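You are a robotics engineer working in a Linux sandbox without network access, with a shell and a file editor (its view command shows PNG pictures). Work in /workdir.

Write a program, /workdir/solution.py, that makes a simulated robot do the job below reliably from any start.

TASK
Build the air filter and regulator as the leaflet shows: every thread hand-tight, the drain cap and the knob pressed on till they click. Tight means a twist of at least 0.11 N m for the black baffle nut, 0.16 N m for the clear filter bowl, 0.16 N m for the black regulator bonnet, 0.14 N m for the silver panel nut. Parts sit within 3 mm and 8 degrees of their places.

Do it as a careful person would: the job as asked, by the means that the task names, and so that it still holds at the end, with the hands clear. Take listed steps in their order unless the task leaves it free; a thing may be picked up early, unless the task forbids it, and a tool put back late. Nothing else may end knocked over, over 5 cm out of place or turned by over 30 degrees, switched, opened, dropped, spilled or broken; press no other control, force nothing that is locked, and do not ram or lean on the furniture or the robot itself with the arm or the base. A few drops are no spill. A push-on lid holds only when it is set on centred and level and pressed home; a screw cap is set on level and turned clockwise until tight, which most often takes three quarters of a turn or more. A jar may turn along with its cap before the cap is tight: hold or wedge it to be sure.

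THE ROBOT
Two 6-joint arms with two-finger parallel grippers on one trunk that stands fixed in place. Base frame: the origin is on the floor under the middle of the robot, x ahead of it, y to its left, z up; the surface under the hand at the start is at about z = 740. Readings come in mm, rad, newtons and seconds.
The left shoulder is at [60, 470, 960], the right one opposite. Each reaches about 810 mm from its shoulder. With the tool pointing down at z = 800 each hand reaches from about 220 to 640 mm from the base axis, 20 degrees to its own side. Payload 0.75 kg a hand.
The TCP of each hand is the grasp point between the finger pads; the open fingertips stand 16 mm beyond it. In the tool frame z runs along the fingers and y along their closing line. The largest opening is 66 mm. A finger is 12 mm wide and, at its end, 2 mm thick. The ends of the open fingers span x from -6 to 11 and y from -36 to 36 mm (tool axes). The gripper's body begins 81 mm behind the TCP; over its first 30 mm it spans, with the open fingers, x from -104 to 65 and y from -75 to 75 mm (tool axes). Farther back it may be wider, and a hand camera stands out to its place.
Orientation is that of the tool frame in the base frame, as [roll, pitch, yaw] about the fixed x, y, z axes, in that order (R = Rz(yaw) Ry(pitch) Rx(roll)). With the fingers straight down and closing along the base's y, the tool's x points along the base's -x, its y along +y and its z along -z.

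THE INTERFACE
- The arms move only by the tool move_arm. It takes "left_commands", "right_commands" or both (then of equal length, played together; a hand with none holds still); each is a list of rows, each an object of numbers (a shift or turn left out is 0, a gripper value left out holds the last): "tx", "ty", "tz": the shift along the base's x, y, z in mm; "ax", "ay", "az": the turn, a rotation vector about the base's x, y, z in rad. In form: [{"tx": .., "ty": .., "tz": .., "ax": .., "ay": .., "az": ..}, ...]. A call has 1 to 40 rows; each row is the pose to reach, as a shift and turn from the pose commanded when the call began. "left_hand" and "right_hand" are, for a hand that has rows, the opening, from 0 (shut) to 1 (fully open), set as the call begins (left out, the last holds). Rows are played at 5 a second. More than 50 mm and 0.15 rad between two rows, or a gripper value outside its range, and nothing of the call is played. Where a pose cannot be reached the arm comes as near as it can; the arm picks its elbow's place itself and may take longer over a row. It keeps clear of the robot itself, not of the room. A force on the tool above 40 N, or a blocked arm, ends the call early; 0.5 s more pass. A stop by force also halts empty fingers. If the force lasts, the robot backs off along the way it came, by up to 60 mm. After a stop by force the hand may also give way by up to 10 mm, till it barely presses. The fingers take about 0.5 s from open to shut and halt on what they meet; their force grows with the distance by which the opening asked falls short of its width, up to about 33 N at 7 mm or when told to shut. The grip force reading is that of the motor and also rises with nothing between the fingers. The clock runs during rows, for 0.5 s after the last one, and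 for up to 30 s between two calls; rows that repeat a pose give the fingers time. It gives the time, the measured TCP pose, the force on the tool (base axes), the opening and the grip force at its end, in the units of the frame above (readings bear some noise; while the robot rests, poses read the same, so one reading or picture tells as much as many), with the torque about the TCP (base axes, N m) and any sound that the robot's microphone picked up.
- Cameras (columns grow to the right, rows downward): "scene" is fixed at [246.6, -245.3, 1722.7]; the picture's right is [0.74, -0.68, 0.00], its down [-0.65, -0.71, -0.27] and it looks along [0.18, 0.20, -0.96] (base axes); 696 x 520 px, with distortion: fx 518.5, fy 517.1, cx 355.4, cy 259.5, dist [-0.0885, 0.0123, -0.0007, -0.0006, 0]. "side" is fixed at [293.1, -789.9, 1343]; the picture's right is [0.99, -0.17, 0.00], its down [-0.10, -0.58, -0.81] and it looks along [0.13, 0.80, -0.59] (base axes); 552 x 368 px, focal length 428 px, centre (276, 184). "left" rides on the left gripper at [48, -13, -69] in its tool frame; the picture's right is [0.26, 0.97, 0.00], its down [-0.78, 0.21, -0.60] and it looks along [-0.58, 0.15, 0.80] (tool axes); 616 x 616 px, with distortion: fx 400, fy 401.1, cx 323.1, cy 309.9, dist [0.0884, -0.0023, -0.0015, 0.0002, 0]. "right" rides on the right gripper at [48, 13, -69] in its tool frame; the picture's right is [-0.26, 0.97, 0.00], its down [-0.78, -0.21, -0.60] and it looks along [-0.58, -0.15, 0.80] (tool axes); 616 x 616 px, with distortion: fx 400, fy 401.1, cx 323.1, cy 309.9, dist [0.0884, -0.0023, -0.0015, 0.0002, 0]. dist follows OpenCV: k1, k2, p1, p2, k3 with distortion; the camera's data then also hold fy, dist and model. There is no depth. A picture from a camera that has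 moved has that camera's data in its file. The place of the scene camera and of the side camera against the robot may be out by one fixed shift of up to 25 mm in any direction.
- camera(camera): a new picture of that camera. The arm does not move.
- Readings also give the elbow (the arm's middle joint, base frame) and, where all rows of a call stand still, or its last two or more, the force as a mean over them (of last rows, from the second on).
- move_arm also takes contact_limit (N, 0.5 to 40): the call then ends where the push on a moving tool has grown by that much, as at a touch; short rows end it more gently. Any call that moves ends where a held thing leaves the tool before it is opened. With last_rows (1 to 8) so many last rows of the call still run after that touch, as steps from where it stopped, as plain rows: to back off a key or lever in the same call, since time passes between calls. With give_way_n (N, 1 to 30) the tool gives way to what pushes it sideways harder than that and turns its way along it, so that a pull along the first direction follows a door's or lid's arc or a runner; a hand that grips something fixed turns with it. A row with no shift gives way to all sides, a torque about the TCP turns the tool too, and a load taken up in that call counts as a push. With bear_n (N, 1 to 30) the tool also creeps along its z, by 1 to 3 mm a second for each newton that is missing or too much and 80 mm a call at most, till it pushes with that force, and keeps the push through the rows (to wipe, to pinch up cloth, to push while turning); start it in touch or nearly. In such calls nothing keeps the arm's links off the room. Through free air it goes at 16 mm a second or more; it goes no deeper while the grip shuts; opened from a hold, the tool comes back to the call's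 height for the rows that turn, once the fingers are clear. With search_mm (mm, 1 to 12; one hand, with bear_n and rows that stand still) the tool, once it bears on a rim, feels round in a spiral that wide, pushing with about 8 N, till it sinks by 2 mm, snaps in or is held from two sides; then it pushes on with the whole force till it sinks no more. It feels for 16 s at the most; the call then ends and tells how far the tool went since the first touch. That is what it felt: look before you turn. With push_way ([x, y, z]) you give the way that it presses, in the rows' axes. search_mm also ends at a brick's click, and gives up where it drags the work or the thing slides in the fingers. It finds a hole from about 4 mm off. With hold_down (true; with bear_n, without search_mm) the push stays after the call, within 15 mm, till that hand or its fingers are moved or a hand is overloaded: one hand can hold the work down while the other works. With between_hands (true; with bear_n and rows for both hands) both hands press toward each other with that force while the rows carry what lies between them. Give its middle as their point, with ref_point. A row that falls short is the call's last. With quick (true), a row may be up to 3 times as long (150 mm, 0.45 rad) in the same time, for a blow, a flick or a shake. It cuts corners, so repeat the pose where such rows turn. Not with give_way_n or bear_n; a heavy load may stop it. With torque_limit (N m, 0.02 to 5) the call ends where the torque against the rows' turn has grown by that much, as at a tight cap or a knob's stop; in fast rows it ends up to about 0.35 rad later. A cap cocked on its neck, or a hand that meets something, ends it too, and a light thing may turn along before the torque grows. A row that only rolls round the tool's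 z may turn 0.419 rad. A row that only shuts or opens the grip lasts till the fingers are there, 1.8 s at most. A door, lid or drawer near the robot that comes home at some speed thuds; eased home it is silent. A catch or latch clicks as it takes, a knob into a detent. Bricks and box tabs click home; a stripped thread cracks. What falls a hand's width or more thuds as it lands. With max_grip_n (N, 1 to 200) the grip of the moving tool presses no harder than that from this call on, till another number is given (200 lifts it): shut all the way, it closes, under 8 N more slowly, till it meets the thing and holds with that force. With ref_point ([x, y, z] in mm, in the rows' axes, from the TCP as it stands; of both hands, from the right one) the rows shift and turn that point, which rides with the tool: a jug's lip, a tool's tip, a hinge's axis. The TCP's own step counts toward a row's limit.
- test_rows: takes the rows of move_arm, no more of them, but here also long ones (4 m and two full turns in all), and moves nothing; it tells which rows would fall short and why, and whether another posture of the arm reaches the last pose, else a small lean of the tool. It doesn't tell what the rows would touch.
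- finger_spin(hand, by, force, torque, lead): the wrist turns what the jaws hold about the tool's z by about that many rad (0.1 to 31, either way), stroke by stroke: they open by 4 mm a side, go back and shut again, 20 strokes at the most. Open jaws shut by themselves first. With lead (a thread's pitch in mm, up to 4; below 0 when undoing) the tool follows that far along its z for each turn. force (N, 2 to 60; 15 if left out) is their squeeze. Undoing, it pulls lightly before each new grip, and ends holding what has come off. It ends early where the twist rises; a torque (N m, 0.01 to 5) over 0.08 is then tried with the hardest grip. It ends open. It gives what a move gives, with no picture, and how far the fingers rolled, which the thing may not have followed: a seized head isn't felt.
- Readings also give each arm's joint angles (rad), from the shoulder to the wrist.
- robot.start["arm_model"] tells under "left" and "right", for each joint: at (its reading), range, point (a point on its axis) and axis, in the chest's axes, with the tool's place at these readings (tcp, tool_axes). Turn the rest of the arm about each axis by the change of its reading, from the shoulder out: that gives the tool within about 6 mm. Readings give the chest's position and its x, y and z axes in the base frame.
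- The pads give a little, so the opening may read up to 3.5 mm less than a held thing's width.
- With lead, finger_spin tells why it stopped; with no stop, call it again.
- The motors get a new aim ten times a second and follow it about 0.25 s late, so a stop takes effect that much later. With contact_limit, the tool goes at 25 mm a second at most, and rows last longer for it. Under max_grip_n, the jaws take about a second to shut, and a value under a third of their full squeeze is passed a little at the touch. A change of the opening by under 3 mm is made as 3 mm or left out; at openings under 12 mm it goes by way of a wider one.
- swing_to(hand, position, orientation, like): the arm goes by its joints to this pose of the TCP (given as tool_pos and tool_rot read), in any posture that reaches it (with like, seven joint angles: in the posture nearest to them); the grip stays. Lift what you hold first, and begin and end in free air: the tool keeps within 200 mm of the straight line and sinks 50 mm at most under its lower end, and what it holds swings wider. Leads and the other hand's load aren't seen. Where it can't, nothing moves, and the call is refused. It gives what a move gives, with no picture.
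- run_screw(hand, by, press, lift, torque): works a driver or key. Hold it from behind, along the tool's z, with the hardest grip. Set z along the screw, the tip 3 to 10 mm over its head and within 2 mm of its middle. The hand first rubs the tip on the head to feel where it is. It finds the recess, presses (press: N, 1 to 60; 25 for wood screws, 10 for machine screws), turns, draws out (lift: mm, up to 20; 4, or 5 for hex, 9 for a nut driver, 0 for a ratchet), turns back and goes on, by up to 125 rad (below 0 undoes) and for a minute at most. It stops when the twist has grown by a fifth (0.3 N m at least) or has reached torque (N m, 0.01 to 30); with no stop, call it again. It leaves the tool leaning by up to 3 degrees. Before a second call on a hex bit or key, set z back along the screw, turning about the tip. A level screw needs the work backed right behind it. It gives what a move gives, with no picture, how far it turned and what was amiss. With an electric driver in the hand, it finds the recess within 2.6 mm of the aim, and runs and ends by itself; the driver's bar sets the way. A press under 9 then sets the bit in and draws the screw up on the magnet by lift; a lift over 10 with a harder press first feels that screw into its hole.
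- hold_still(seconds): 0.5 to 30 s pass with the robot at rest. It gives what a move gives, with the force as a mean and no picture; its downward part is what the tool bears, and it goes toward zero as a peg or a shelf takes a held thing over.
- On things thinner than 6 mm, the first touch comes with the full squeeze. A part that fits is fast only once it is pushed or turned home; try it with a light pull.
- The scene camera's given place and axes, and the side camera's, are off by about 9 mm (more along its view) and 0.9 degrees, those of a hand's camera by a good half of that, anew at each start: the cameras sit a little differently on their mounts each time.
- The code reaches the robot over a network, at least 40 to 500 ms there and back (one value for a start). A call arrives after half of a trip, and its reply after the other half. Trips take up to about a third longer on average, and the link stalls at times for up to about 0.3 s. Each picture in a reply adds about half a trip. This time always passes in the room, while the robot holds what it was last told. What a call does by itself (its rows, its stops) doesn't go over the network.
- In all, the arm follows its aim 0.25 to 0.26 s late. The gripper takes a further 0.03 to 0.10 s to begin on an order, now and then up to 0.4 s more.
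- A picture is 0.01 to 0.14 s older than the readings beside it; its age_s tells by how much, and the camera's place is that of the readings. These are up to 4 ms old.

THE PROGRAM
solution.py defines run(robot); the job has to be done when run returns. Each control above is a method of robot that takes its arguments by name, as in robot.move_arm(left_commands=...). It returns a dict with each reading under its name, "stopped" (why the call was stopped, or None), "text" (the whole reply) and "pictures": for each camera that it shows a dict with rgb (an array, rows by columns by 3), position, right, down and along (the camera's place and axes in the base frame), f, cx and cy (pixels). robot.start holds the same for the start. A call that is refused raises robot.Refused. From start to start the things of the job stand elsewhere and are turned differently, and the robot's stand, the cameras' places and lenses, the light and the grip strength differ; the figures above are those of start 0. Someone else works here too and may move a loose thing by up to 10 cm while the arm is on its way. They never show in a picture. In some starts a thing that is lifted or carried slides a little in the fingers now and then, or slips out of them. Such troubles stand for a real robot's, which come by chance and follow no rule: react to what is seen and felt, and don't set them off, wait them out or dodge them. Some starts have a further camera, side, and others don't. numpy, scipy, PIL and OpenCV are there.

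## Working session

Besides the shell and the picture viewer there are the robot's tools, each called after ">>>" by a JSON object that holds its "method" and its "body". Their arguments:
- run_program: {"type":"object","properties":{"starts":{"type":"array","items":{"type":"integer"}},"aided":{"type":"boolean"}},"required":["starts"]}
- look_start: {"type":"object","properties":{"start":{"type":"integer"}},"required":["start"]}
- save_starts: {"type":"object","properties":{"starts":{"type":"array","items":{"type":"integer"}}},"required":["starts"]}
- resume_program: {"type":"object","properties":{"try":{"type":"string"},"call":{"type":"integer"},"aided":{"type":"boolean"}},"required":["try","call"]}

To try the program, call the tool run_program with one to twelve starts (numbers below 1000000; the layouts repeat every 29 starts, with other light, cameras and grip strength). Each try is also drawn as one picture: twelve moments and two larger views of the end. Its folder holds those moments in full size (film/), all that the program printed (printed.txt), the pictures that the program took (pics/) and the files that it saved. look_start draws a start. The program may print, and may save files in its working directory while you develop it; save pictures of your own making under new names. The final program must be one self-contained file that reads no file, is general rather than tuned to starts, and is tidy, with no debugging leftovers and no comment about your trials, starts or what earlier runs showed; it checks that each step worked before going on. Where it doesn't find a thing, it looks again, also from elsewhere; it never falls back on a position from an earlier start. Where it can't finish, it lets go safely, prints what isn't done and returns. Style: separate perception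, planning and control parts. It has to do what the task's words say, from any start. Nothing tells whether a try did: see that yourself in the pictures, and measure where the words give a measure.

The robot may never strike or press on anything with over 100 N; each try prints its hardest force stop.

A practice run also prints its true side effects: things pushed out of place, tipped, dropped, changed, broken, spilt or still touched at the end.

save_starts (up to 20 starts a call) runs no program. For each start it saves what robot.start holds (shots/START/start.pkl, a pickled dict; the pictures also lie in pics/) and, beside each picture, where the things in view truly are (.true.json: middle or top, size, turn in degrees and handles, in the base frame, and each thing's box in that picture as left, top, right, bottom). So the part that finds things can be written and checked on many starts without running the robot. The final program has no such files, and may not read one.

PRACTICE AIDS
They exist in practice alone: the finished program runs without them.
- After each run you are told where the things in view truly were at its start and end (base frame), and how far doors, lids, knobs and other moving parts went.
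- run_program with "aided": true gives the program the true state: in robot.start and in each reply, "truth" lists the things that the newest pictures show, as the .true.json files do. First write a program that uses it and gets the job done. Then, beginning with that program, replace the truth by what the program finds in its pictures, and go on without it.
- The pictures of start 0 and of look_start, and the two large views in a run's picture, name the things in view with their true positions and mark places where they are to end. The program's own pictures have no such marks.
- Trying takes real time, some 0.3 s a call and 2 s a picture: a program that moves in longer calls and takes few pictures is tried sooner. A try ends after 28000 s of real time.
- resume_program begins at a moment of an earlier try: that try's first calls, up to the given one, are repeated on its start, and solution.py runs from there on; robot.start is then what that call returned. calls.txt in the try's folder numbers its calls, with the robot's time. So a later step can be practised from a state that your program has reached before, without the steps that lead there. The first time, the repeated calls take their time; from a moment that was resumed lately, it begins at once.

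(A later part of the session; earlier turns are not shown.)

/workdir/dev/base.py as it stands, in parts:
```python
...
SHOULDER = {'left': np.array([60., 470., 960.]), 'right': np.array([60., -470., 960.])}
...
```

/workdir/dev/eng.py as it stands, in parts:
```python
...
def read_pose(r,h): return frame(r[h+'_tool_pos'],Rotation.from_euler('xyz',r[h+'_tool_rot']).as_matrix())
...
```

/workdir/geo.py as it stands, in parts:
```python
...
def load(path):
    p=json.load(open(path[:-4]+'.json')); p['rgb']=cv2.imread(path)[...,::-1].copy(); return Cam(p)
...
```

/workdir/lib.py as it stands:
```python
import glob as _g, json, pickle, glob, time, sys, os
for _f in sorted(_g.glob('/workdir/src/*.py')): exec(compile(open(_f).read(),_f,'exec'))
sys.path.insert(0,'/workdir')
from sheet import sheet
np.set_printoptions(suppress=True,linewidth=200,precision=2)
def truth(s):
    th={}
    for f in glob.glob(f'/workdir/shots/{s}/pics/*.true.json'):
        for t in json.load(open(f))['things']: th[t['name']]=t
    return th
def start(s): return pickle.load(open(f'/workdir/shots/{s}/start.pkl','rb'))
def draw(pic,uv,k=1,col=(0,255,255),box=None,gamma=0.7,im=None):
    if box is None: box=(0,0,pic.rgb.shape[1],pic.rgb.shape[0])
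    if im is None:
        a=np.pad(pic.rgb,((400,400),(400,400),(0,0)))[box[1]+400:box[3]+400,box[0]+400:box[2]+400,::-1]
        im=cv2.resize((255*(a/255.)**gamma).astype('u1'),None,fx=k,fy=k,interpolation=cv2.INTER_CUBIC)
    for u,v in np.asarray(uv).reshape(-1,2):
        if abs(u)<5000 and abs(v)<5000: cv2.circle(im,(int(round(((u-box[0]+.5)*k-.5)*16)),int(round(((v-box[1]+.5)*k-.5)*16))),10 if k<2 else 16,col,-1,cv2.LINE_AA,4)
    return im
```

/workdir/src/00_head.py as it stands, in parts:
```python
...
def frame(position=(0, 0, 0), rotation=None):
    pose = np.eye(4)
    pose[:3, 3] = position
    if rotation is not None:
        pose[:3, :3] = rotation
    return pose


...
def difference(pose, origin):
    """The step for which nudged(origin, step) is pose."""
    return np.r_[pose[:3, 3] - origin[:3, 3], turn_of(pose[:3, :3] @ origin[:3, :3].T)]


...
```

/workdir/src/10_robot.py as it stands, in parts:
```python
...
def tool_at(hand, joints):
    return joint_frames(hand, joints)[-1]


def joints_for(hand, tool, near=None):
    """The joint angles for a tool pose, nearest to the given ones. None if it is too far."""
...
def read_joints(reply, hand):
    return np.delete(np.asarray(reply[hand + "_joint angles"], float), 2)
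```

```bash
cd /workdir && cat src/35_catalog.py src/40_scene.py
```

```text
# =====================================================================================
# The things of the job. The body's frame lies between its two axes, under its plate.
# A part's frame lies in the middle of its bottom, as the leaflet shows it.
# =====================================================================================

TABLE_TOP, MAT_TOP = 740.0, 752.0
FILTER, REGULATOR = np.array([0.0, 48.0, 0.0]), np.array([0.0, -48.0, 0.0])
MAT = Block((-183.9, -293.9, -13.3), (104.8, 330.5, -2.1), 0.7)
BOSS = [(21.45, 48.2, 0), (21.45, 60.5, 0), (20.05, 62.2, 1)]
BODY_SHAPES = [
    MAT,
    Block((-49.7, -94.7, 0), (49.7, 94.7, 11.95), 0.7),
    Block((-32.05, 15.9, 12.4), (32.05, 80.1, 48.25), 4.15),
    Block((-32.05, -80.1, 12.4), (32.05, -15.9, 48.25), 4.15),
    Block((-19.9, -20, 15.4), (19.9, 20, 42.75), 3.4),
    Turned(BOSS + [(2.85, 62.2, 0), (2.85, 115.2, 0), (1.85, 116.2, 1), (0, 116.2, 0)], frame(FILTER)),
    Turned(BOSS + [(8, 62.2, 0), (7, 60.9, 1), (7, 50, 0), (0, 50, 0)], frame(REGULATOR)),
    Turned([(15.7, 32, 1), (15.7, 40.8, 0), (14.6, 40.8, 1), (0, 40.8, 0)],
           frame(REGULATOR + 31.4 * UP, about_y(-np.pi / 2))),
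    Hull([(11.5 * np.cos(a), y, 30 + 11.5 * np.sin(a))
          for a in np.arange(6) * np.pi / 3 for y in (-90, 90)]),
]


@dataclass
class Kind:
    name: str
    axis: np.ndarray     # of the filter or of the regulator
    entry: float         # height of its bottom where it first meets what guides it
    seat: float          # height of its bottom when it is home
    grip: tuple          # height of the fingertips on it, its radius there, and the squeeze
    profile: list
    twist: float = 0.0   # that makes its thread tight
    clicks: bool = False

    def __post_init__(self):
        self.shape = Turned(self.profile)
        self.radius, self.height = self.shape.profile.max(0)


KINDS = [
    Kind("small valve spring", REGULATOR, 62.2, 50, (16.5, 6.15, 8),
         [(4.7, 0, 0), (5.55, 0, 0), (6.15, 0.6, 1), (6.15, 21.4, 1), (5.55, 22, 0), (5.2, 22, 0),
          (4.7, 21.4, 1), (4.7, 0, 0)]),
    Kind("red bowl seal", FILTER, 62.2, 48.2, (2.5, 25.1, 5),
         [(22.1, 1, 1), (23.1, 0, 0), (24.1, 0, 1), (25.1, 1, 1), (25.1, 4.2, 1), (24.1, 5.2, 0),
          (23.1, 5.2, 0), (22.1, 4.2, 1), (22.1, 1, 0)]),
    Kind("brass poppet", REGULATOR, 72, 63.5, (11, 7.5, 8),
         [(0, 0, 0), (3.9, 0, 1), (3.9, 8.5, 0), (7.5, 8.5, 1), (7.5, 15, 1), (7.5, 17.2, 1),
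          (2.4, 17.2, 1), (2.4, 29.4, 1), (1.8, 30, 0), (0, 30, 0)]),
    Kind("white swirl vane", FILTER, 116.2, 62.2, (5, 16.5, 8),
         [(3.65, 0, 0), (16.55, 0, 1), (16.55, 11.8, 1), (15.05, 11.8, 1), (8.9, 11.8, 1),
          (3.65, 11.8, 1), (3.65, 0, 0)]),
    Kind("white valve seat", REGULATOR, 93.5, 62.2, (12, 14.1, 8),
         [(2.95, 0, 0), (14.1, 0, 1), (14.1, 22.1, 1), (13.2, 23, 1), (2.95, 23, 1), (2.95, 0, 0)]),
    Kind("bronze filter element", FILTER, 116.2, 74.2, (17, 13, 8),
         [(3.6, 0, 0), (12, 0, 1), (13, 1, 1), (13, 31.2, 1), (12, 32.2, 1), (4.6, 32.2, 0),
          (3.6, 31.2, 1), (3.6, 0, 0)]),
    Kind("black diaphragm", REGULATOR, 93.5, 85.2, (7, 6.9, 8),
         [(0, 0, 0), (19.35, 0, 1), (19.35, 1.5, 1), (15, 1.5, 1), (15, 3, 1), (6.9, 3, 1),
          (6.9, 12.6, 1), (5.45, 14, 1), (0, 14, 0)]),
    Kind("black baffle nut", FILTER, 116.2, 106.2, (7, 11.05, 15),
         [(3.3, 0, 0), (17.05, 0, 1), (17.05, 2.5, 1), (11.05, 2.5, 1), (11.05, 14.5, 1),
          (3.3, 14.5, 1), (3.3, 0, 0)], twist=0.11),
    Kind("green main spring", REGULATOR, 100, 89, (20, 10.8, 8),
         [(7.75, 0, 0), (9.8, 0, 0), (10.8, 1.2, 1), (10.8, 30.7, 1), (9.5, 32, 0), (8.75, 32, 0),
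          (7.75, 30.7, 1), (7.75, 0, 0)]),
    Kind("steel spring button", REGULATOR, 121, 115, (9.5, 11.05, 8),
         [(0, 0, 0), (7, 0, 0), (7, 6.2, 0), (11.05, 6.2, 1), (11.05, 14.3, 1), (10.05, 15.3, 1),
          (3, 15.3, 1), (0, 13.3, 0)]),
    Kind("black regulator bonnet", REGULATOR, 130, 48.2, (72, 15.2, 20),
         [(0, 45, 0), (22.5, 45, 0), (22.5, 0, 1), (25.6, 0, 1), (25.6, 48.5, 1), (20, 52.6, 1),
          (15.5, 52.6, 0), (15.5, 63, 0), (15.2, 63, 0), (15.2, 87.5, 1), (13.7, 89, 1), (0, 89, 0)],
         twist=0.16),
    Kind("clear filter bowl", FILTER, 121, 53, (52, 25.1, 15),
         [(0, 0, 0), (25.1, 0, 1), (25.1, 7.4, 1), (25.1, 70, 0), (22.7, 77.2, 0), (13.8, 83.8, 0),
          (4.45, 85.7, 1), (4.45, 95, 1), (3.45, 96, 1), (1.5, 96, 1), (0, 96, 0)], twist=0.16),
    Kind("silver panel nut", REGULATOR, 137.2, 101, (4.5, 23.2, 15),
         [(16.3, 0, 1), (23.2, 0, 1), (23.2, 8.8, 1), (22.35, 9.6, 1), (17.15, 9.6, 1),
          (16.3, 8.8, 1), (16.3, 0, 0)], twist=0.14),
    Kind("black bowl guard", FILTER, 135, 48.2, (48, 28.4, 10),
         [(25.85, 0, 1), (28.4, 0, 1), (28.4, 60, 1), (25.85, 60, 1), (25.85, 0, 0)]),
    Kind("blue adjusting knob", REGULATOR, 137.2, 115, (15, 21.2, 15),
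         [(0, 0, 0), (21.1, 0, 1), (21.1, 28, 1), (19, 31, 1), (0, 31, 0)], clicks=True),
    Kind("orange drain cap", FILTER, 149, 139, (6, 8.7, 15),
         [(0, 0, 0), (8.6, 0, 1), (8.6, 14, 1), (7.6, 15, 1), (0, 15, 0)], clicks=True),
]


# =====================================================================================
# Perception: the scene, kept up to date from the hand cameras' pictures
# =====================================================================================

def box_corners(low, high):
    return np.array(list(product(*zip(low, high))), float)


GRIPPER_BOXES = [((-22, -75, -125), (32, 75, -81)), ((-104, -32, -135), (65, 32, -81)),
                 ((30, -36, -100), (70, 36, -58)), ((-38, -38, -215), (38, 38, -120))]
GRIPPER_SHAPES = [Hull(box_corners(*box)) for box in GRIPPER_BOXES]


class Part(Link):
    def __init__(self, belief, kind):
        super().__init__(belief, shapes=[kind.shape])
        self.kind, self.known = kind, False

    @property
    def middle(self):
        return apply(self.pose, UP * self.kind.height / 2)

    @property
    def reach(self):
        return np.hypot(self.kind.radius, self.kind.height / 2)


class Scene:
    def __init__(self, start):
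        self.belief = Belief()
        self.room = Link(self.belief)
        self.hands = {hand: HandModel(self.belief, hand, start) for hand in HANDS}
        self.body = Link(self.belief, shapes=BODY_SHAPES)
        self.parts = [Part(self.belief, kind) for kind in KINDS]

    def follow(self, reply):
        for model in self.hands.values():
            model.follow(reply)

    def seat_of(self, kind, height=None):
        return self.body.pose @ frame(kind.axis + UP * (kind.seat if height is None else height))

    def blockers(self, hand, link):
        """What may stand between a hand's camera and a link."""
        camera = self.hands[hand].camera
        back, blockers = inverse(camera.pose), []
        for part in self.parts:
            if part.known and part is not link:
                if isinstance(link, Part):
                    here, there = apply(back, [link.middle, part.middle])
                    span = (link.reach + 15) / np.linalg.norm(here) + part.reach / np.linalg.norm(there)
                    if angle_between(here, there) > 1.1 * span:
                        continue
                blockers.append((part.kind.shape, back @ part.pose))
        if link is not self.body:
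            blockers += [(shape, back @ self.body.pose) for shape in BODY_SHAPES[1:]]
        for name, model in self.hands.items():
            shapes = model.tool.shapes + (GRIPPER_SHAPES if name != hand else [])
            blockers += [(shape, back @ model.tool.pose) for shape in shapes]
        return blockers

    def fit(self, hand, picture, link):
        camera = self.hands[hand].camera
        fit = EdgeFit(picture, link.shapes, self.blockers(hand, link))
        return fit.best(link.seen_from(camera), self.belief.doubt(camera, link))

    def sight(self, hand, picture, link, support=0.5):
        """Takes in where a picture shows a link, if it does so clearly."""
        sighting = self.fit(hand, picture, link)
        if sighting is None or sighting.support < support or sighting.surprise > 30:
            return None
        self.belief.absorb(self.hands[hand].camera, link, sighting)
        return sighting

    def sight_fingers(self, hand, picture):
        """Finds how a camera sits on its hand."""
        model = self.hands[hand]
        sighting = EdgeFit(picture, model.tool.shapes, hides_itself=False).best(
            model.tool.seen_from(model.camera), self.belief.doubt(model.camera, model.tool))
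        if sighting is None or sighting.support < 0.88:
            return False
        self.belief.absorb(model.camera, model.tool, sighting)
        return True
```

```bash
cd /workdir && cat dev/base.py dev/e5.py dev/tune.py sheet.py; ls runs/* | head -80
```

```text
import numpy as np, cv2, json, pickle, time
from scipy.spatial.transform import Rotation as Rot

UPPER, FORE, HAND, BEND = 305.85, 300.0, 199.75, 0.1960
SHOULDER = {'left': np.array([60., 470., 960.]), 'right': np.array([60., -470., 960.])}
SIDE = {'left': -1.0, 'right': 1.0}
def rx(a): c,s=np.cos(a),np.sin(a); return np.array([[1,0,0],[0,c,-s],[0,s,c]])
def ry(a): c,s=np.cos(a),np.sin(a); return np.array([[c,0,s],[0,1,0],[-s,0,c]])
def rz(a): c,s=np.cos(a),np.sin(a); return np.array([[c,-s,0],[s,c,0],[0,0,1]])
def fk(h,q):
    g=SIDE[h]
    R=rz(g*q[0]); p=SHOULDER[h]+R@ry(q[1]+BEND)@[0,0,UPPER]
    R=R@ry(q[1]+q[2]); p=p+R@[0,0,FORE]
    R=R@rz(g*q[3])@ry(q[4])@rz(g*q[5])
    return p+R@[0,0,HAND],R
def ik(h,p,R):
    g=SIDE[h]; w=p-R[:,2]*HAND-SHOULDER[h]; d=np.linalg.norm(w)
    if d>UPPER+FORE-0.5: return None
    az=np.arctan2(w[1],w[0]); r=np.hypot(w[0],w[1])
    b=np.arccos((d*d-UPPER**2-FORE**2)/(2*UPPER*FORE))
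    a=np.arctan2(r,w[2])-np.arctan2(FORE*np.sin(b),UPPER+FORE*np.cos(b))
    M=(rz(az)@ry(a+b)).T@R
    q5=np.arccos(np.clip(M[2,2],-1,1)); q4=np.arctan2(M[1,2],M[0,2]); q6=np.arctan2(M[2,1],-M[2,0])
    return np.array([g*az,a-BEND,b+BEND,g*q4,q5,g*q6])
def toolR(az,tilt,roll=0.):
    return rz(az)@ry(np.pi-tilt)@rz(roll)
def pose(r,h):
    return np.array(r[h+'_tool_pos']), Rot.from_euler('xyz', r[h+'_tool_rot']).as_matrix()
def joints(r,h): return np.delete(np.array(r[h+'_joint angles']),2)
def logm(R): return Rot.from_matrix(R).as_rotvec()
def expm(w): return Rot.from_rotvec(w).as_matrix()
KEYS=('tx','ty','tz','ax','ay','az')
class A:
    def __init__(s, robot):
        s.r=robot; s.last=robot.start; s.log=[]
        s.cmd={h:pose(robot.start,h) for h in ('left','right')}
    def rec(s,kind,r,**k):
        if 'left_tool_pos' in r: s.last=r
        d={a:b for a,b in r.items() if a!='pictures'}
        d['pics']={c:{a:b for a,b in p.items()} for c,p in r.get('pictures',{}).items()}
        d.update(kind=kind,cmd={h:(v[0].copy(),v[1].copy()) for h,v in s.cmd.items()},**k); s.log.append(d); return r
    def path(s,h,poses,**k):
        p0,R0=s.cmd[h]
        rows=[dict(zip(KEYS,map(float,np.r_[p-p0,logm(R@R0.T)]))) for p,R in poses]
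        r=s.r.move_arm(**{h+'_commands':rows},**k)
        s.cmd[h]=(np.array(poses[-1][0],float),poses[-1][1])
        if r['stopped'] or 'reach' in r['text']: print('!!',r['stopped'],[l for l in r['text'].split('\n') if 'reach' in l])
        return s.rec('move',r,hand=h)
    def go(s,h,p,R,step=30,hold=1,**k):
        p0,R0=s.cmd[h]; p=np.array(p,float)
        assert ik(h,p,R) is not None
        d=p-p0; w=logm(R@R0.T)
        n=int(max(np.linalg.norm(d)/step,np.linalg.norm(w)/0.12))+1
        return s.path(h,[(p0+d*(i+1)/n,expm(w*(i+1)/n)@R0) for i in range(n)]+[(p,R)]*hold,**k)
    def goq(s,h,p,R,hold=1,**k):
        q0=ik(h,*s.cmd[h]); q1=ik(h,np.array(p,float),R); assert q1 is not None
        n=2
        while True:
            P=[fk(h,q0+(q1-q0)*i/n) for i in range(n+1)]
            if max(max(np.linalg.norm(a[0]-b[0])/40,np.linalg.norm(logm(a[1]@b[1].T))/0.14) for a,b in zip(P,P[1:]))<1: break
            n+=1
        return s.path(h,P[1:]+[P[-1]]*hold,**k)
    def cam(s,c,**k): return s.rec('cam',s.r.camera(camera=c),at={a:b for a,b in s.last.items() if a!='pictures'},**k)
    def save(s): pickle.dump(s.log,open('log.pkl','wb'))
def swing(a,h,p,R):
    e=Rot.from_matrix(R).as_euler('xyz').round(3); p=np.round(p,1)
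    r=a.r.swing_to(hand=h,position=[float(x) for x in p],orientation=[float(x) for x in e])
    a.cmd[h]=(np.array(p,float),Rot.from_euler('xyz',e).as_matrix()); return a.rec('swing',r,hand=h)
def run(robot):
    a=A(robot); rng=np.random.default_rng(0); t0=time.time()
    r=swing(a,'left',[250,330,1050],toolR(0,0))
    swing(a,'right',[480,-60,930.],toolR(0.5,0.45)); c=ik('right',*a.cmd['right'])
    s=np.array([1,1,-1,1,1,1.])
    c=c+s*.06; a.path('right',[fk('right',c-s*.03),fk('right',c)]+[fk('right',c)]*3)
    for i in range(16):
        c=c+s*.0005; a.path('right',[fk('right',c)]*4); a.log[-1]['k']=0
    for i in range(8):
        c=c+s*.004; a.path('right',[fk('right',c)]); a.log[-1]['k']=1
        for j in range(2): a.rec('still',robot.hold_still(seconds=.5),k=1)
    for i in range(16):
        c=c+np.array([.0005,0,0,0,0,0]); a.path('right',[fk('right',c)]*4); a.log[-1]['k']=2
    for i in range(16):
        a.path('right',[fk('right',c)]*2); a.log[-1]['k']=3
    c=c-s*.06; a.path('right',[fk('right',c+s*.03),fk('right',c)]+[fk('right',c)]*3)
    for i in range(16):
        a.path('right',[fk('right',c-s*.001*j) for j in (1,2,3,4,4,4,4)]); c=c-s*.004; a.log[-1]['k']=4
    print('real',time.time()-t0)
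    a.save()
from lib import *
def tune(build,G,free,views,rounds=(3,3,2,2,2,2),gsig=2.,verbose=True):
    """views: dicts pic,pose,prior(pose),doubt,blockers. Poses are refined in place."""
    G0=dict(G); ns=lambda G:type('g',(),G)
    for reach in rounds:
        S=build(ns(G)); Sd=[build(ns({**G,k:G[k]+1e-5})) for k in free]
        H=np.eye(len(free))/gsig**2; b=np.array([(G0[k]-G[k])/gsig**2 for k in free]); back=[]; sup=[]; sw=[]
        for v in views:
            f=EdgeFit(v['pic'],S,v['blockers']); pose=v['pose']; eye=inverse(pose)[:3,3]; gap=4*np.linalg.norm(eye)/v['pic'].focal[0]
            full=lambda S:np.vstack([s.outline(eye,gap) for s in S]); O=full(S)
            ok=~f.blocked(apply(pose,O[:,0]))
            for s in S: ok&=~s.hides(O[:,0]+.25*O[:,2],eye)
            px,n,mo=f.linearised(O[ok],pose); off,cl=v['pic'].nearest_edges(px,n,reach)
            Jx=np.einsum('nkp,np->nk',mo,n); Jg=[]
            for s in Sd:
                O2=full(s); Jg.append((((O2[ok,0]-O[ok,0])@pose[:3,:3].T)*Jx[:,:3]).sum(1)/1e-5 if len(O2)==len(O) else np.zeros(len(px)))
            Jg=np.array(Jg).reshape(len(free),len(px)).T; w=cl/(1+(4*off/reach)**2)/.5
            Pi=np.linalg.inv(v['doubt']+1e-10*np.eye(6)); Hx=np.linalg.inv(Jx.T@(Jx*w[:,None])+Pi); bx=Jx.T@(w*off)-Pi@difference(pose,v['prior']); C=Jx.T@(Jg*w[:,None])
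            H+=Jg.T@(Jg*w[:,None])-C.T@Hx@C; b=b+Jg.T@(w*off)-C.T@Hx@bx; back.append((Hx,bx,C))
            sup.append(np.mean(np.minimum(2.5*cl,1)*np.exp(-(off/1.2)**2))); v.update(px=px,off=off,cl=cl,O=O[ok],n=n)
        dg=np.linalg.solve(H,b) if free else np.zeros(0)
        for k,d in zip(free,dg): G[k]+=d
        for v,(Hx,bx,C) in zip(views,back): v['pose']=nudged(v['pose'],Hx@(bx-C@dg))
    if verbose: print({k:round(float(G[k]),2) for k in free}); print('support',np.array(sup))
    return np.array(sup)
def show(v,k=1,box=None,gamma=.7):
    good=(abs(v['off'])<.9)&(v['cl']>.2)
    im=draw(v['pic'],v['px'][good],k,(0,255,0),box,gamma); return draw(v['pic'],v['px'][~good],k,(0,0,255),box,gamma,im)
import sys, cv2, numpy as np
def sheet(paths, out, cols, scale=1.0, labels=None):
    ims=[]
    for i,p in enumerate(paths):
        im=cv2.imread(p) if isinstance(p,str) else p
        if im is None: continue
        im=cv2.resize(im,None,fx=scale,fy=scale,interpolation=cv2.INTER_AREA if scale<1 else cv2.INTER_CUBIC)
        lab = labels[i] if labels else (p[-30:] if isinstance(p,str) else str(i))
        cv2.putText(im,lab,(3,14),cv2.FONT_HERSHEY_SIMPLEX,0.45,(0,255,255),1)
        ims.append(im)
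    h=max(i.shape[0] for i in ims); w=max(i.shape[1] for i in ims)
    rows=(len(ims)+cols-1)//cols
    S=np.zeros((rows*h,cols*w,3),np.uint8)
    for k,im in enumerate(ims):
        r,c=divmod(k,cols); S[r*h:r*h+im.shape[0],c*w:c*w+im.shape[1]]=im
    cv2.imwrite(out,S)
if __name__=='__main__':
    sheet(sys.argv[4:],sys.argv[1],int(sys.argv[2]),float(sys.argv[3]))
runs/003_start0:
calls.txt
film
film.png
pics
printed.txt
solution.py

runs/004_start0:
calls.txt
film
film.png
pics
printed.txt
solution.py

runs/005_start0:
calls.txt
film
film.png
log.pkl
pics
printed.txt
solution.py

runs/006_start0:
calls.txt
film
film.png
log.pkl
pics
printed.txt
solution.py

runs/007_start0:
calls.txt
film
film.png
log.pkl
pics
printed.txt
solution.py

runs/008_start0:
calls.txt
film
film.png
log.pkl
pics
printed.txt
solution.py

runs/008_start1:
calls.txt
film
film.png
log.pkl
pics
printed.txt
solution.py

runs/009_start0:
calls.txt
film
film.png
log.pkl
pics
printed.txt
solution.py
```

View /workdir/start0/pics/000_scene.png

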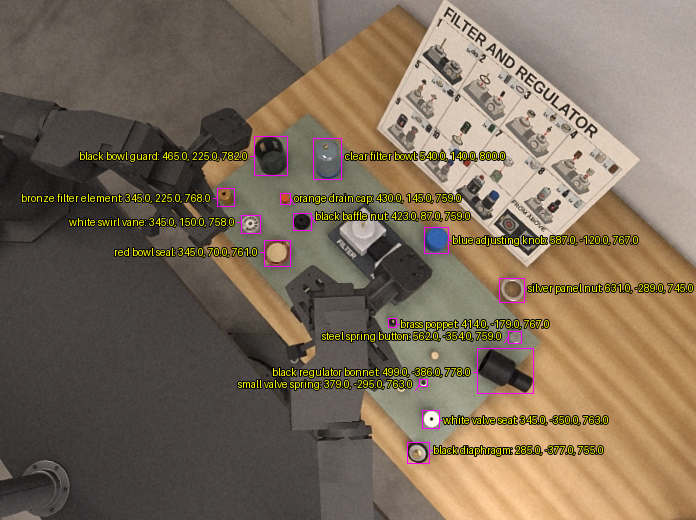

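View /workdir/start0/pics/000_side.png

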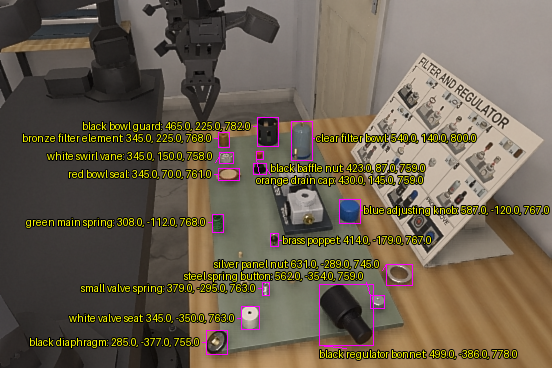

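```bash
cd /workdir && ls runs/005_start0/pics runs/007_start0/pics | tr '\n' ' ' | sed 's/[0-9_a-z]*\.json//g'; ls v; python3 - <<'E'
from lib import *
t=truth(0)
for k,v in t.items(): print(k,{a:b for a,b in v.items() if a not in('name','box')})
E
```

```text
runs/005_start0/pics:  000_left.png  000_right.png  000_scene.png  000_side.png  003_right.png  006_right.png  008_right.png  010_right.png  013_right.png  015_right.png  019_left.png  021_left.png  runs/007_start0/pics:  000_left.png  000_right.png  000_scene.png  000_side.png  005_right.png  009_right.png  014_right.png  019_right.png  024_right.png  029_right.png  034_right.png  038_right.png  043_right.png  048_right.png  053_right.png  058_right.png  063_right.png  067_right.png  072_right.png  077_right.png  082_right.png  087_right.png  092_right.png  097_right.png  101_right.png  106_right.png  111_right.png  116_right.png  120_right.png  125_right.png  130_right.png  134_right.png  139_right.png  143_right.png  148_right.png  154_left.png  158_left.png  163_left.png  167_left.png  172_left.png  176_left.png  181_left.png  185_left.png  190_left.png  194_left.png  198_left.png  203_left.png  207_left.png  212_left.png  216_left.png  220_left.png  225_left.png  229_left.png  234_left.png  238_left.png  242_left.png  247_left.png  251_left.png  254_left.png  257_left.png  262_left.png  266_left.png a.png
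b.png
red bowl seal {'centre': [345.0, 70.0, 761.0], 'size': [50.0, 50.0, 5.0], 'yaw': -90.0, 'tilt': 0, 'foot_top_z': [759.0, 764.0]}
white swirl vane {'centre': [345.0, 150.0, 758.0], 'size': [33.0, 31.0, 12.0], 'yaw': -90.0, 'tilt': 0, 'foot_top_z': [752.0, 764.0]}
bronze filter element {'centre': [345.0, 225.0, 768.0], 'size': [26.0, 25.0, 32.0], 'yaw': -90.0, 'tilt': 0, 'foot_top_z': [752.0, 784.0]}
black bowl guard {'centre': [465.0, 225.0, 782.0], 'size': [57.0, 57.0, 60.0], 'yaw': -90.0, 'tilt': 0, 'foot_top_z': [752.0, 812.0]}
small valve spring {'centre': [379.0, -295.0, 763.0], 'size': [13.0, 13.0, 22.0], 'yaw': -123.0, 'tilt': 0, 'foot_top_z': [752.0, 774.0]}
brass poppet {'centre': [414.0, -179.0, 767.0], 'size': [16.0, 16.0, 30.0], 'yaw': 104.0, 'tilt': 0, 'foot_top_z': [752.0, 782.0]}
white valve seat {'centre': [345.0, -350.0, 763.0], 'size': [28.0, 28.0, 23.0], 'yaw': -90.0, 'tilt': 0, 'foot_top_z': [752.0, 775.0]}
black diaphragm {'centre': [285.0, -377.0, 755.0], 'size': [39.0, 37.0, 15.0], 'yaw': -58.0, 'tilt': 28, 'foot_top_z': [736.0, 774.0]}
green main spring {'centre': [308.0, -112.0, 768.0], 'size': [22.0, 21.0, 32.0], 'yaw': 42.0, 'tilt': 0, 'foot_top_z': [752.0, 784.0]}
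steel spring button {'centre': [562.0, -354.0, 759.0], 'size': [22.0, 22.0, 15.0], 'yaw': 127.0, 'tilt': 0, 'foot_top_z': [752.0, 767.0]}
black baffle nut {'centre': [423.0, 87.0, 759.0], 'size': [34.0, 32.0, 15.0], 'yaw': -124.0, 'tilt': 0, 'foot_top_z': [752.0, 767.0]}
clear filter bowl {'centre': [540.0, 140.0, 800.0], 'size': [50.0, 50.0, 96.0], 'yaw': -90.0, 'tilt': 0, 'foot_top_z': [752.0, 848.0]}
orange drain cap {'centre': [430.0, 145.0, 759.0], 'size': [18.0, 18.0, 15.0], 'yaw': -90.0, 'tilt': 0, 'foot_top_z': [752.0, 767.0]}
black regulator bonnet {'centre': [499.0, -386.0, 778.0], 'size': [53.0, 53.0, 89.0], 'yaw': -69.0, 'tilt': 90, 'foot_top_z': [752.0, 805.0]}
silver panel nut {'centre': [631.0, -289.0, 745.0], 'size': [46.0, 46.0, 10.0], 'yaw': -159.0, 'tilt': 0, 'foot_top_z': [740.0, 750.0]}
blue adjusting knob {'centre': [587.0, -120.0, 767.0], 'size': [43.0, 43.0, 31.0], 'yaw': -140.0, 'tilt': 0, 'foot_top_z': [752.0, 783.0]}
```

```bash
cd /workdir && python3 sheet.py v/a.png 4 0.6 runs/005_start0/pics/0{03,06,08,10,13,15}_right.png runs/005_start0/pics/0{19,21}_left.png
```

```text
(no output)
```

View /workdir/v/a.png

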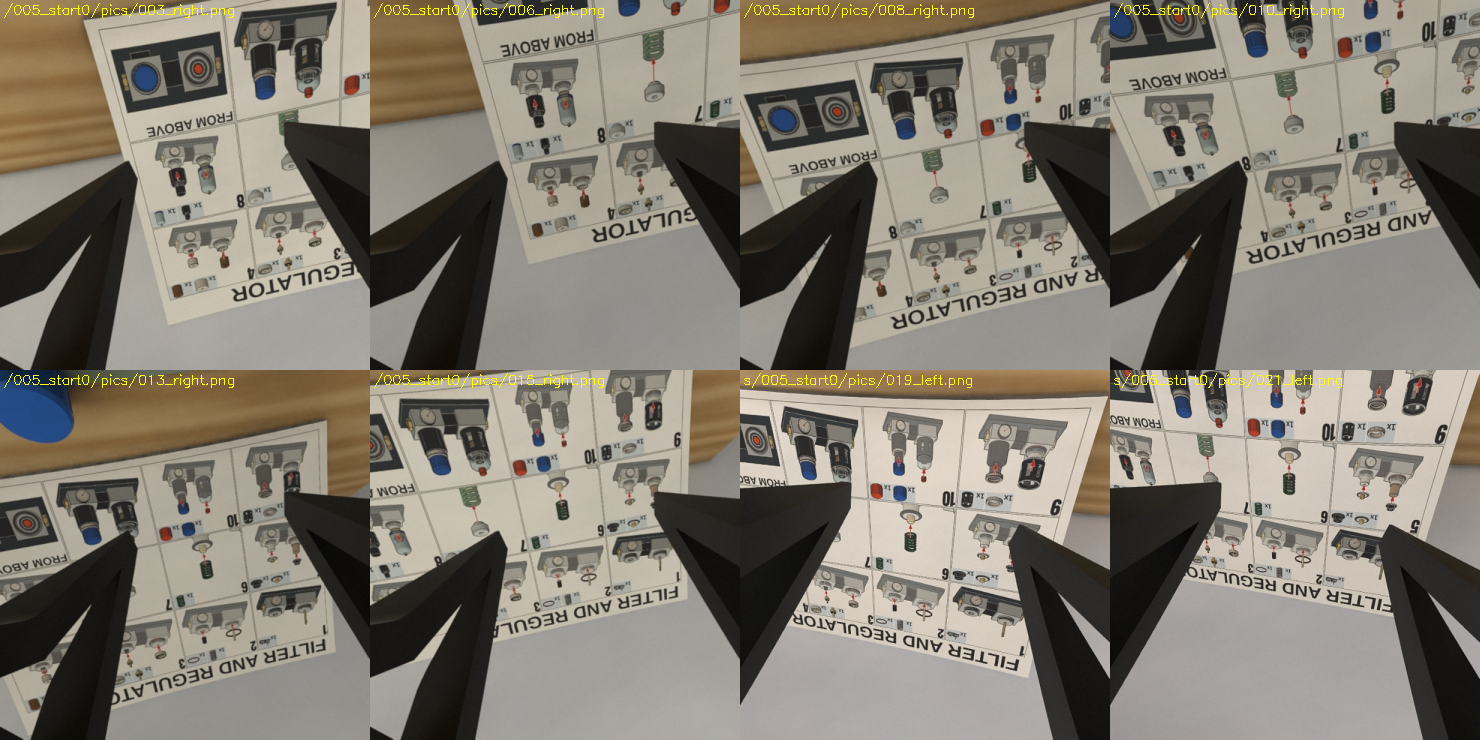

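```bash
cd /workdir && python3 - <<'E'
from lib import *
s=start(0)
for j in s['arm_model']['right']['joints'] if 'joints' in s['arm_model']['right'] else [s['arm_model']['right']]: print(j)
def jac(h,q):
    T=tool_at(h,q); return np.array([difference(tool_at(h,q+1e-6*e),T)/1e-6 for e in np.eye(6)]).T
for run in ('008_start0','008_start1','009_start0'):
    L=pickle.load(open(f'runs/{run}/log.pkl','rb'))
    D=[];T=[]
    for d in L:
        if d['kind']=='move' and d['hand']=='right':
            q=read_joints(d,'right'); c=joints_for('right',frame(*d['cmd']['right']),q)
            w=np.r_[np.array(d['right_ft_force'])/1000,d['right_wrist_torque']]
            D.append(q-c); T.append(jac('right',q).T@w)
    D=np.array(D);T=np.array(T)
    print(run,len(D))
    for j in range(6):
        p=np.polyfit(D[:,j],T[:,j],1); print(j,p.round(3),np.std(T[:,j]-np.polyval(p,D[:,j])).round(3),(D[:,j].min()*1e3).round(1),(D[:,j].max()*1e3).round(1),T[:,j].min().round(2),T[:,j].max().round(2))
print(L[5]['text'])
E
```

```text
{'at': [0.87214, 0.10507, 0.0, 1.4385, -0.00017, 1.61111, 0.87057], 'range': [[-3.05433, 3.05433], [-1.81514, 1.22173], [0.0, 0.0], [0.03491, 3.10669], [-3.05433, 3.05433], [-1.8326, 2.19911], [-3.05433, 3.05433]], 'point': [[60.0, -470.0, -48.1], [60.0, -470.0, 0.0], [60.0, -470.0, 0.0], [118.3, -400.5, 292.1], [246.9, -247.4, 297.5], [311.2, -170.9, 300.2], [310.3, -172.0, 195.5]], 'axis': [[0.0, 0.0, 1.0], [-0.7657, 0.6431, 0.0], [0.0, 0.0, 0.0], [-0.7657, 0.6431, 0.0], [0.6429, 0.7655, 0.0272], [-0.7657, 0.6432, -0.0001], [-0.0084, -0.0101, -0.9999]], 'slides': [False, False, False, False, False, False, False], 'tcp': [309.6, -172.9, 100.5], 'tool_axes': [[-1.0, -0.0007, 0.0076], [-0.0008, 0.9999, -0.0101], [-0.0076, -0.0101, -0.9999]]}
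008_start0 210
0 [55.   -0.01] 0.426 -6.9 7.4 -1.54 1.4
1 [50.97 -0.78] 1.138 -4.9 54.8 -2.53 3.5
2 [259.28  -1.5 ] 1.56 -6.5 20.4 -4.38 4.45
3 [14.52 -0.01] 0.175 -9.2 11.5 -0.41 0.43
4 [102.12  -0.41] 1.323 -8.8 14.2 -3.16 3.03
5 [2.17 0.  ] 0.039 -12.5 11.2 -0.1 0.11
008_start1 210
0 [71.84  0.03] 0.415 -5.9 7.1 -1.37 1.27
1 [52.63 -0.85] 1.193 -2.8 53.1 -2.48 3.6
2 [292.39  -1.71] 1.343 -7.7 18.8 -4.03 4.6
3 [14.19 -0.02] 0.174 -10.2 14.5 -0.41 0.64
4 [36.87 -0.3 ] 1.43 -8.2 11.8 -3.1 3.14
5 [1.89 0.  ] 0.04 -12.5 13.5 -0.11 0.11
009_start0 74
0 [159.38   0.17] 0.359 -6.8 4.2 -1.16 1.1
1 [5.76 0.51] 0.688 1.3 54.3 -0.65 1.99
2 [208.27   0.  ] 2.071 -5.0 20.0 -4.17 4.79
3 [10.61 -0.01] 0.088 -3.9 7.6 -0.26 0.22
4 [-53.46   1.29] 1.822 -5.7 11.8 -3.06 2.98
5 [ 1.98 -0.02] 0.031 -7.3 5.7 -0.08 0.06
time_s: 8.9
left_tool_pos: [250.6, 328.4, 1045.6]
left_tool_rot: [3.133, -0.017, 3.142]
left_ft_force: [6.4, -5.4, 5.1]
left_mean force: [5.84, -5.46, 4.34]
left_wrist_torque: [0.12, 0.23, 0.01]
left_grip_width: 66.0
left_grasp_force: 0.1
left_joint angles: [0.635, -0.387, 0.0, 2.009, 0.003, 1.541, 0.634]
left_elbow: [13.1, 505.0, 1259.9]
right_tool_pos: [448.2, -32.8, 902.1]
right_tool_rot: [3.09, 0.356, -2.683]
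right_ft_force: [-9.5, -12.9, -2.1]
right_mean force: [-9.12, -12.3, -1.22]
right_wrist_torque: [0.16, -0.08, 0.01]
right_grip_width: 66.0
right_grasp_force: 0.1
right_joint angles: [0.876, 0.639, 0.0, 1.19, -0.113, 0.97, 0.454]
right_elbow: [205.0, -296.1, 1165.0]
right joints allow a turn about the tool's z of: [2.618, -3.491]
chest position: [-0.0, 0.0, 960.1]
chest axes: [[1.0, 0.0, 0.0], [0.0, 1.0, 0.0], [0.0, 0.0, 1.0]]
```

```bash
cd /workdir && python3 - <<'E'
from lib import *
R=[]
for s in range(40):
    S=start(s)
    r=list(S['chest position'])+list(np.ravel(S['chest axes'])[[1,2,5]])
    for h in HANDS: r+=list(difference(read_pose(S,h),tool_at(h,read_joints(S,h)))*np.repeat([1,1000],3))
    R.append(r)
R=np.array(R); print(R.mean(0)); print(R.std(0)); print(S.keys())
# reach of scattered parts
for s in range(29):
    t=truth(s); o=np.array(t['clear filter bowl']['centre'][:2])-[540,190] if 'clear filter bowl' in t else None
    out=[]
    for k,v in t.items():
        D=min(np.hypot(*(np.array(v['centre'][:2])-SHOULDER[h][:2])) for h in HANDS)
        if D>640: out.append((k.split()[-1],v['centre'][:2],int(D),v['tilt']))
    print(s,o,len(t),out)
E
```

```text
[  0.    -0.   960.01   0.     0.     0.     0.11   0.06  -0.02   0.14  -0.92   0.87   0.08   0.08  -0.01  -0.05  -0.66  -0.72]
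[0.09 0.11 0.12 0.   0.   0.   0.23 0.24 0.32 0.99 0.99 0.91 0.23 0.3  0.31 1.1  1.03 1.08]
dict_keys(['stopped', 'text', 'time_s', 'left_tool_pos', 'left_tool_rot', 'left_ft_force', 'left_wrist_torque', 'left_grip_width', 'left_grasp_force', 'left_joint angles', 'left_elbow', 'right_tool_pos', 'right_tool_rot', 'right_ft_force', 'right_wrist_torque', 'right_grip_width', 'right_grasp_force', 'right_joint angles', 'right_elbow', 'chest position', 'chest axes', 'pictures', 'arm_model'])
0 [  0. -50.] 16 []
1 [ 0. 50.] 16 []
2 [ 0. 50.] 16 [('nut', [633.0, -104.0], 679, 0)]
3 [   0. -100.] 16 []
4 [-50.   0.] 16 [('knob', [558.0, -68.0], 640, 25)]
5 [50.  0.] 16 [('nut', [631.0, -18.0], 728, 0)]
6 [50. 50.] 16 [('nut', [684.0, -108.0], 721, 0)]
7 [0. 0.] 16 [('nut', [624.0, -76.0], 687, 0)]
8 [   0. -100.] 16 []
9 [0. 0.] 16 [('spring', [570.0, 14.0], 684, 0), ('nut', [590.0, 66.0], 666, 0)]
10 [  50. -100.] 16 [('diaphragm', [629.0, -86.0], 686, 0), ('bowl', [590.0, 90.0], 652, 0), ('nut', [729.0, -381.0], 674, 0)]
11 [0. 0.] 16 [('nut', [591.0, -27.0], 691, 0)]
12 [0. 0.] 16 [('nut', [623.0, -102.0], 672, 0)]
13 [0. 0.] 16 [('nut', [591.0, -79.0], 659, 0)]
14 [ 0. 50.] 16 [('knob', [631.0, -178.0], 641, 0)]
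15 [0. 0.] 16 []
16 [  50. -100.] 16 [('diaphragm', [633.0, -45.0], 713, 0), ('bowl', [590.0, 90.0], 652, 0), ('nut', [675.0, -178.0], 680, 0)]
17 [50.  0.] 16 []
18 [  0. -50.] 16 []
19 [0. 0.] 16 [('bonnet', [606.0, -5.0], 717, 89), ('knob', [606.0, -131.0], 642, 28)]
20 [  0. -50.] 16 [('diaphragm', [582.0, 31.0], 682, 0), ('spring', [607.0, -47.0], 691, 0)]
21 [50.  0.] 16 [('knob', [681.0, -198.0], 677, 0)]
22 [  0. -50.] 16 [('nut', [605.0, -50.0], 688, 30)]
23 [  0. -50.] 16 [('nut', [603.0, -15.0], 708, 35), ('nut', [639.0, -82.0], 696, 0)]
24 [  0. -50.] 16 [('nut', [604.0, -124.0], 644, 23)]
25 [50.  0.] 16 [('nut', [674.0, -108.0], 712, 0)]
26 [  0. -50.] 16 [('nut', [604.0, -88.0], 664, 24)]
27 [50.  0.] 16 [('nut', [664.0, -178.0], 670, 17)]
28 [ 0. 50.] 16 [('nut', [611.0, 32.0], 703, 18), ('knob', [617.0, -89.0], 674, 0)]
```

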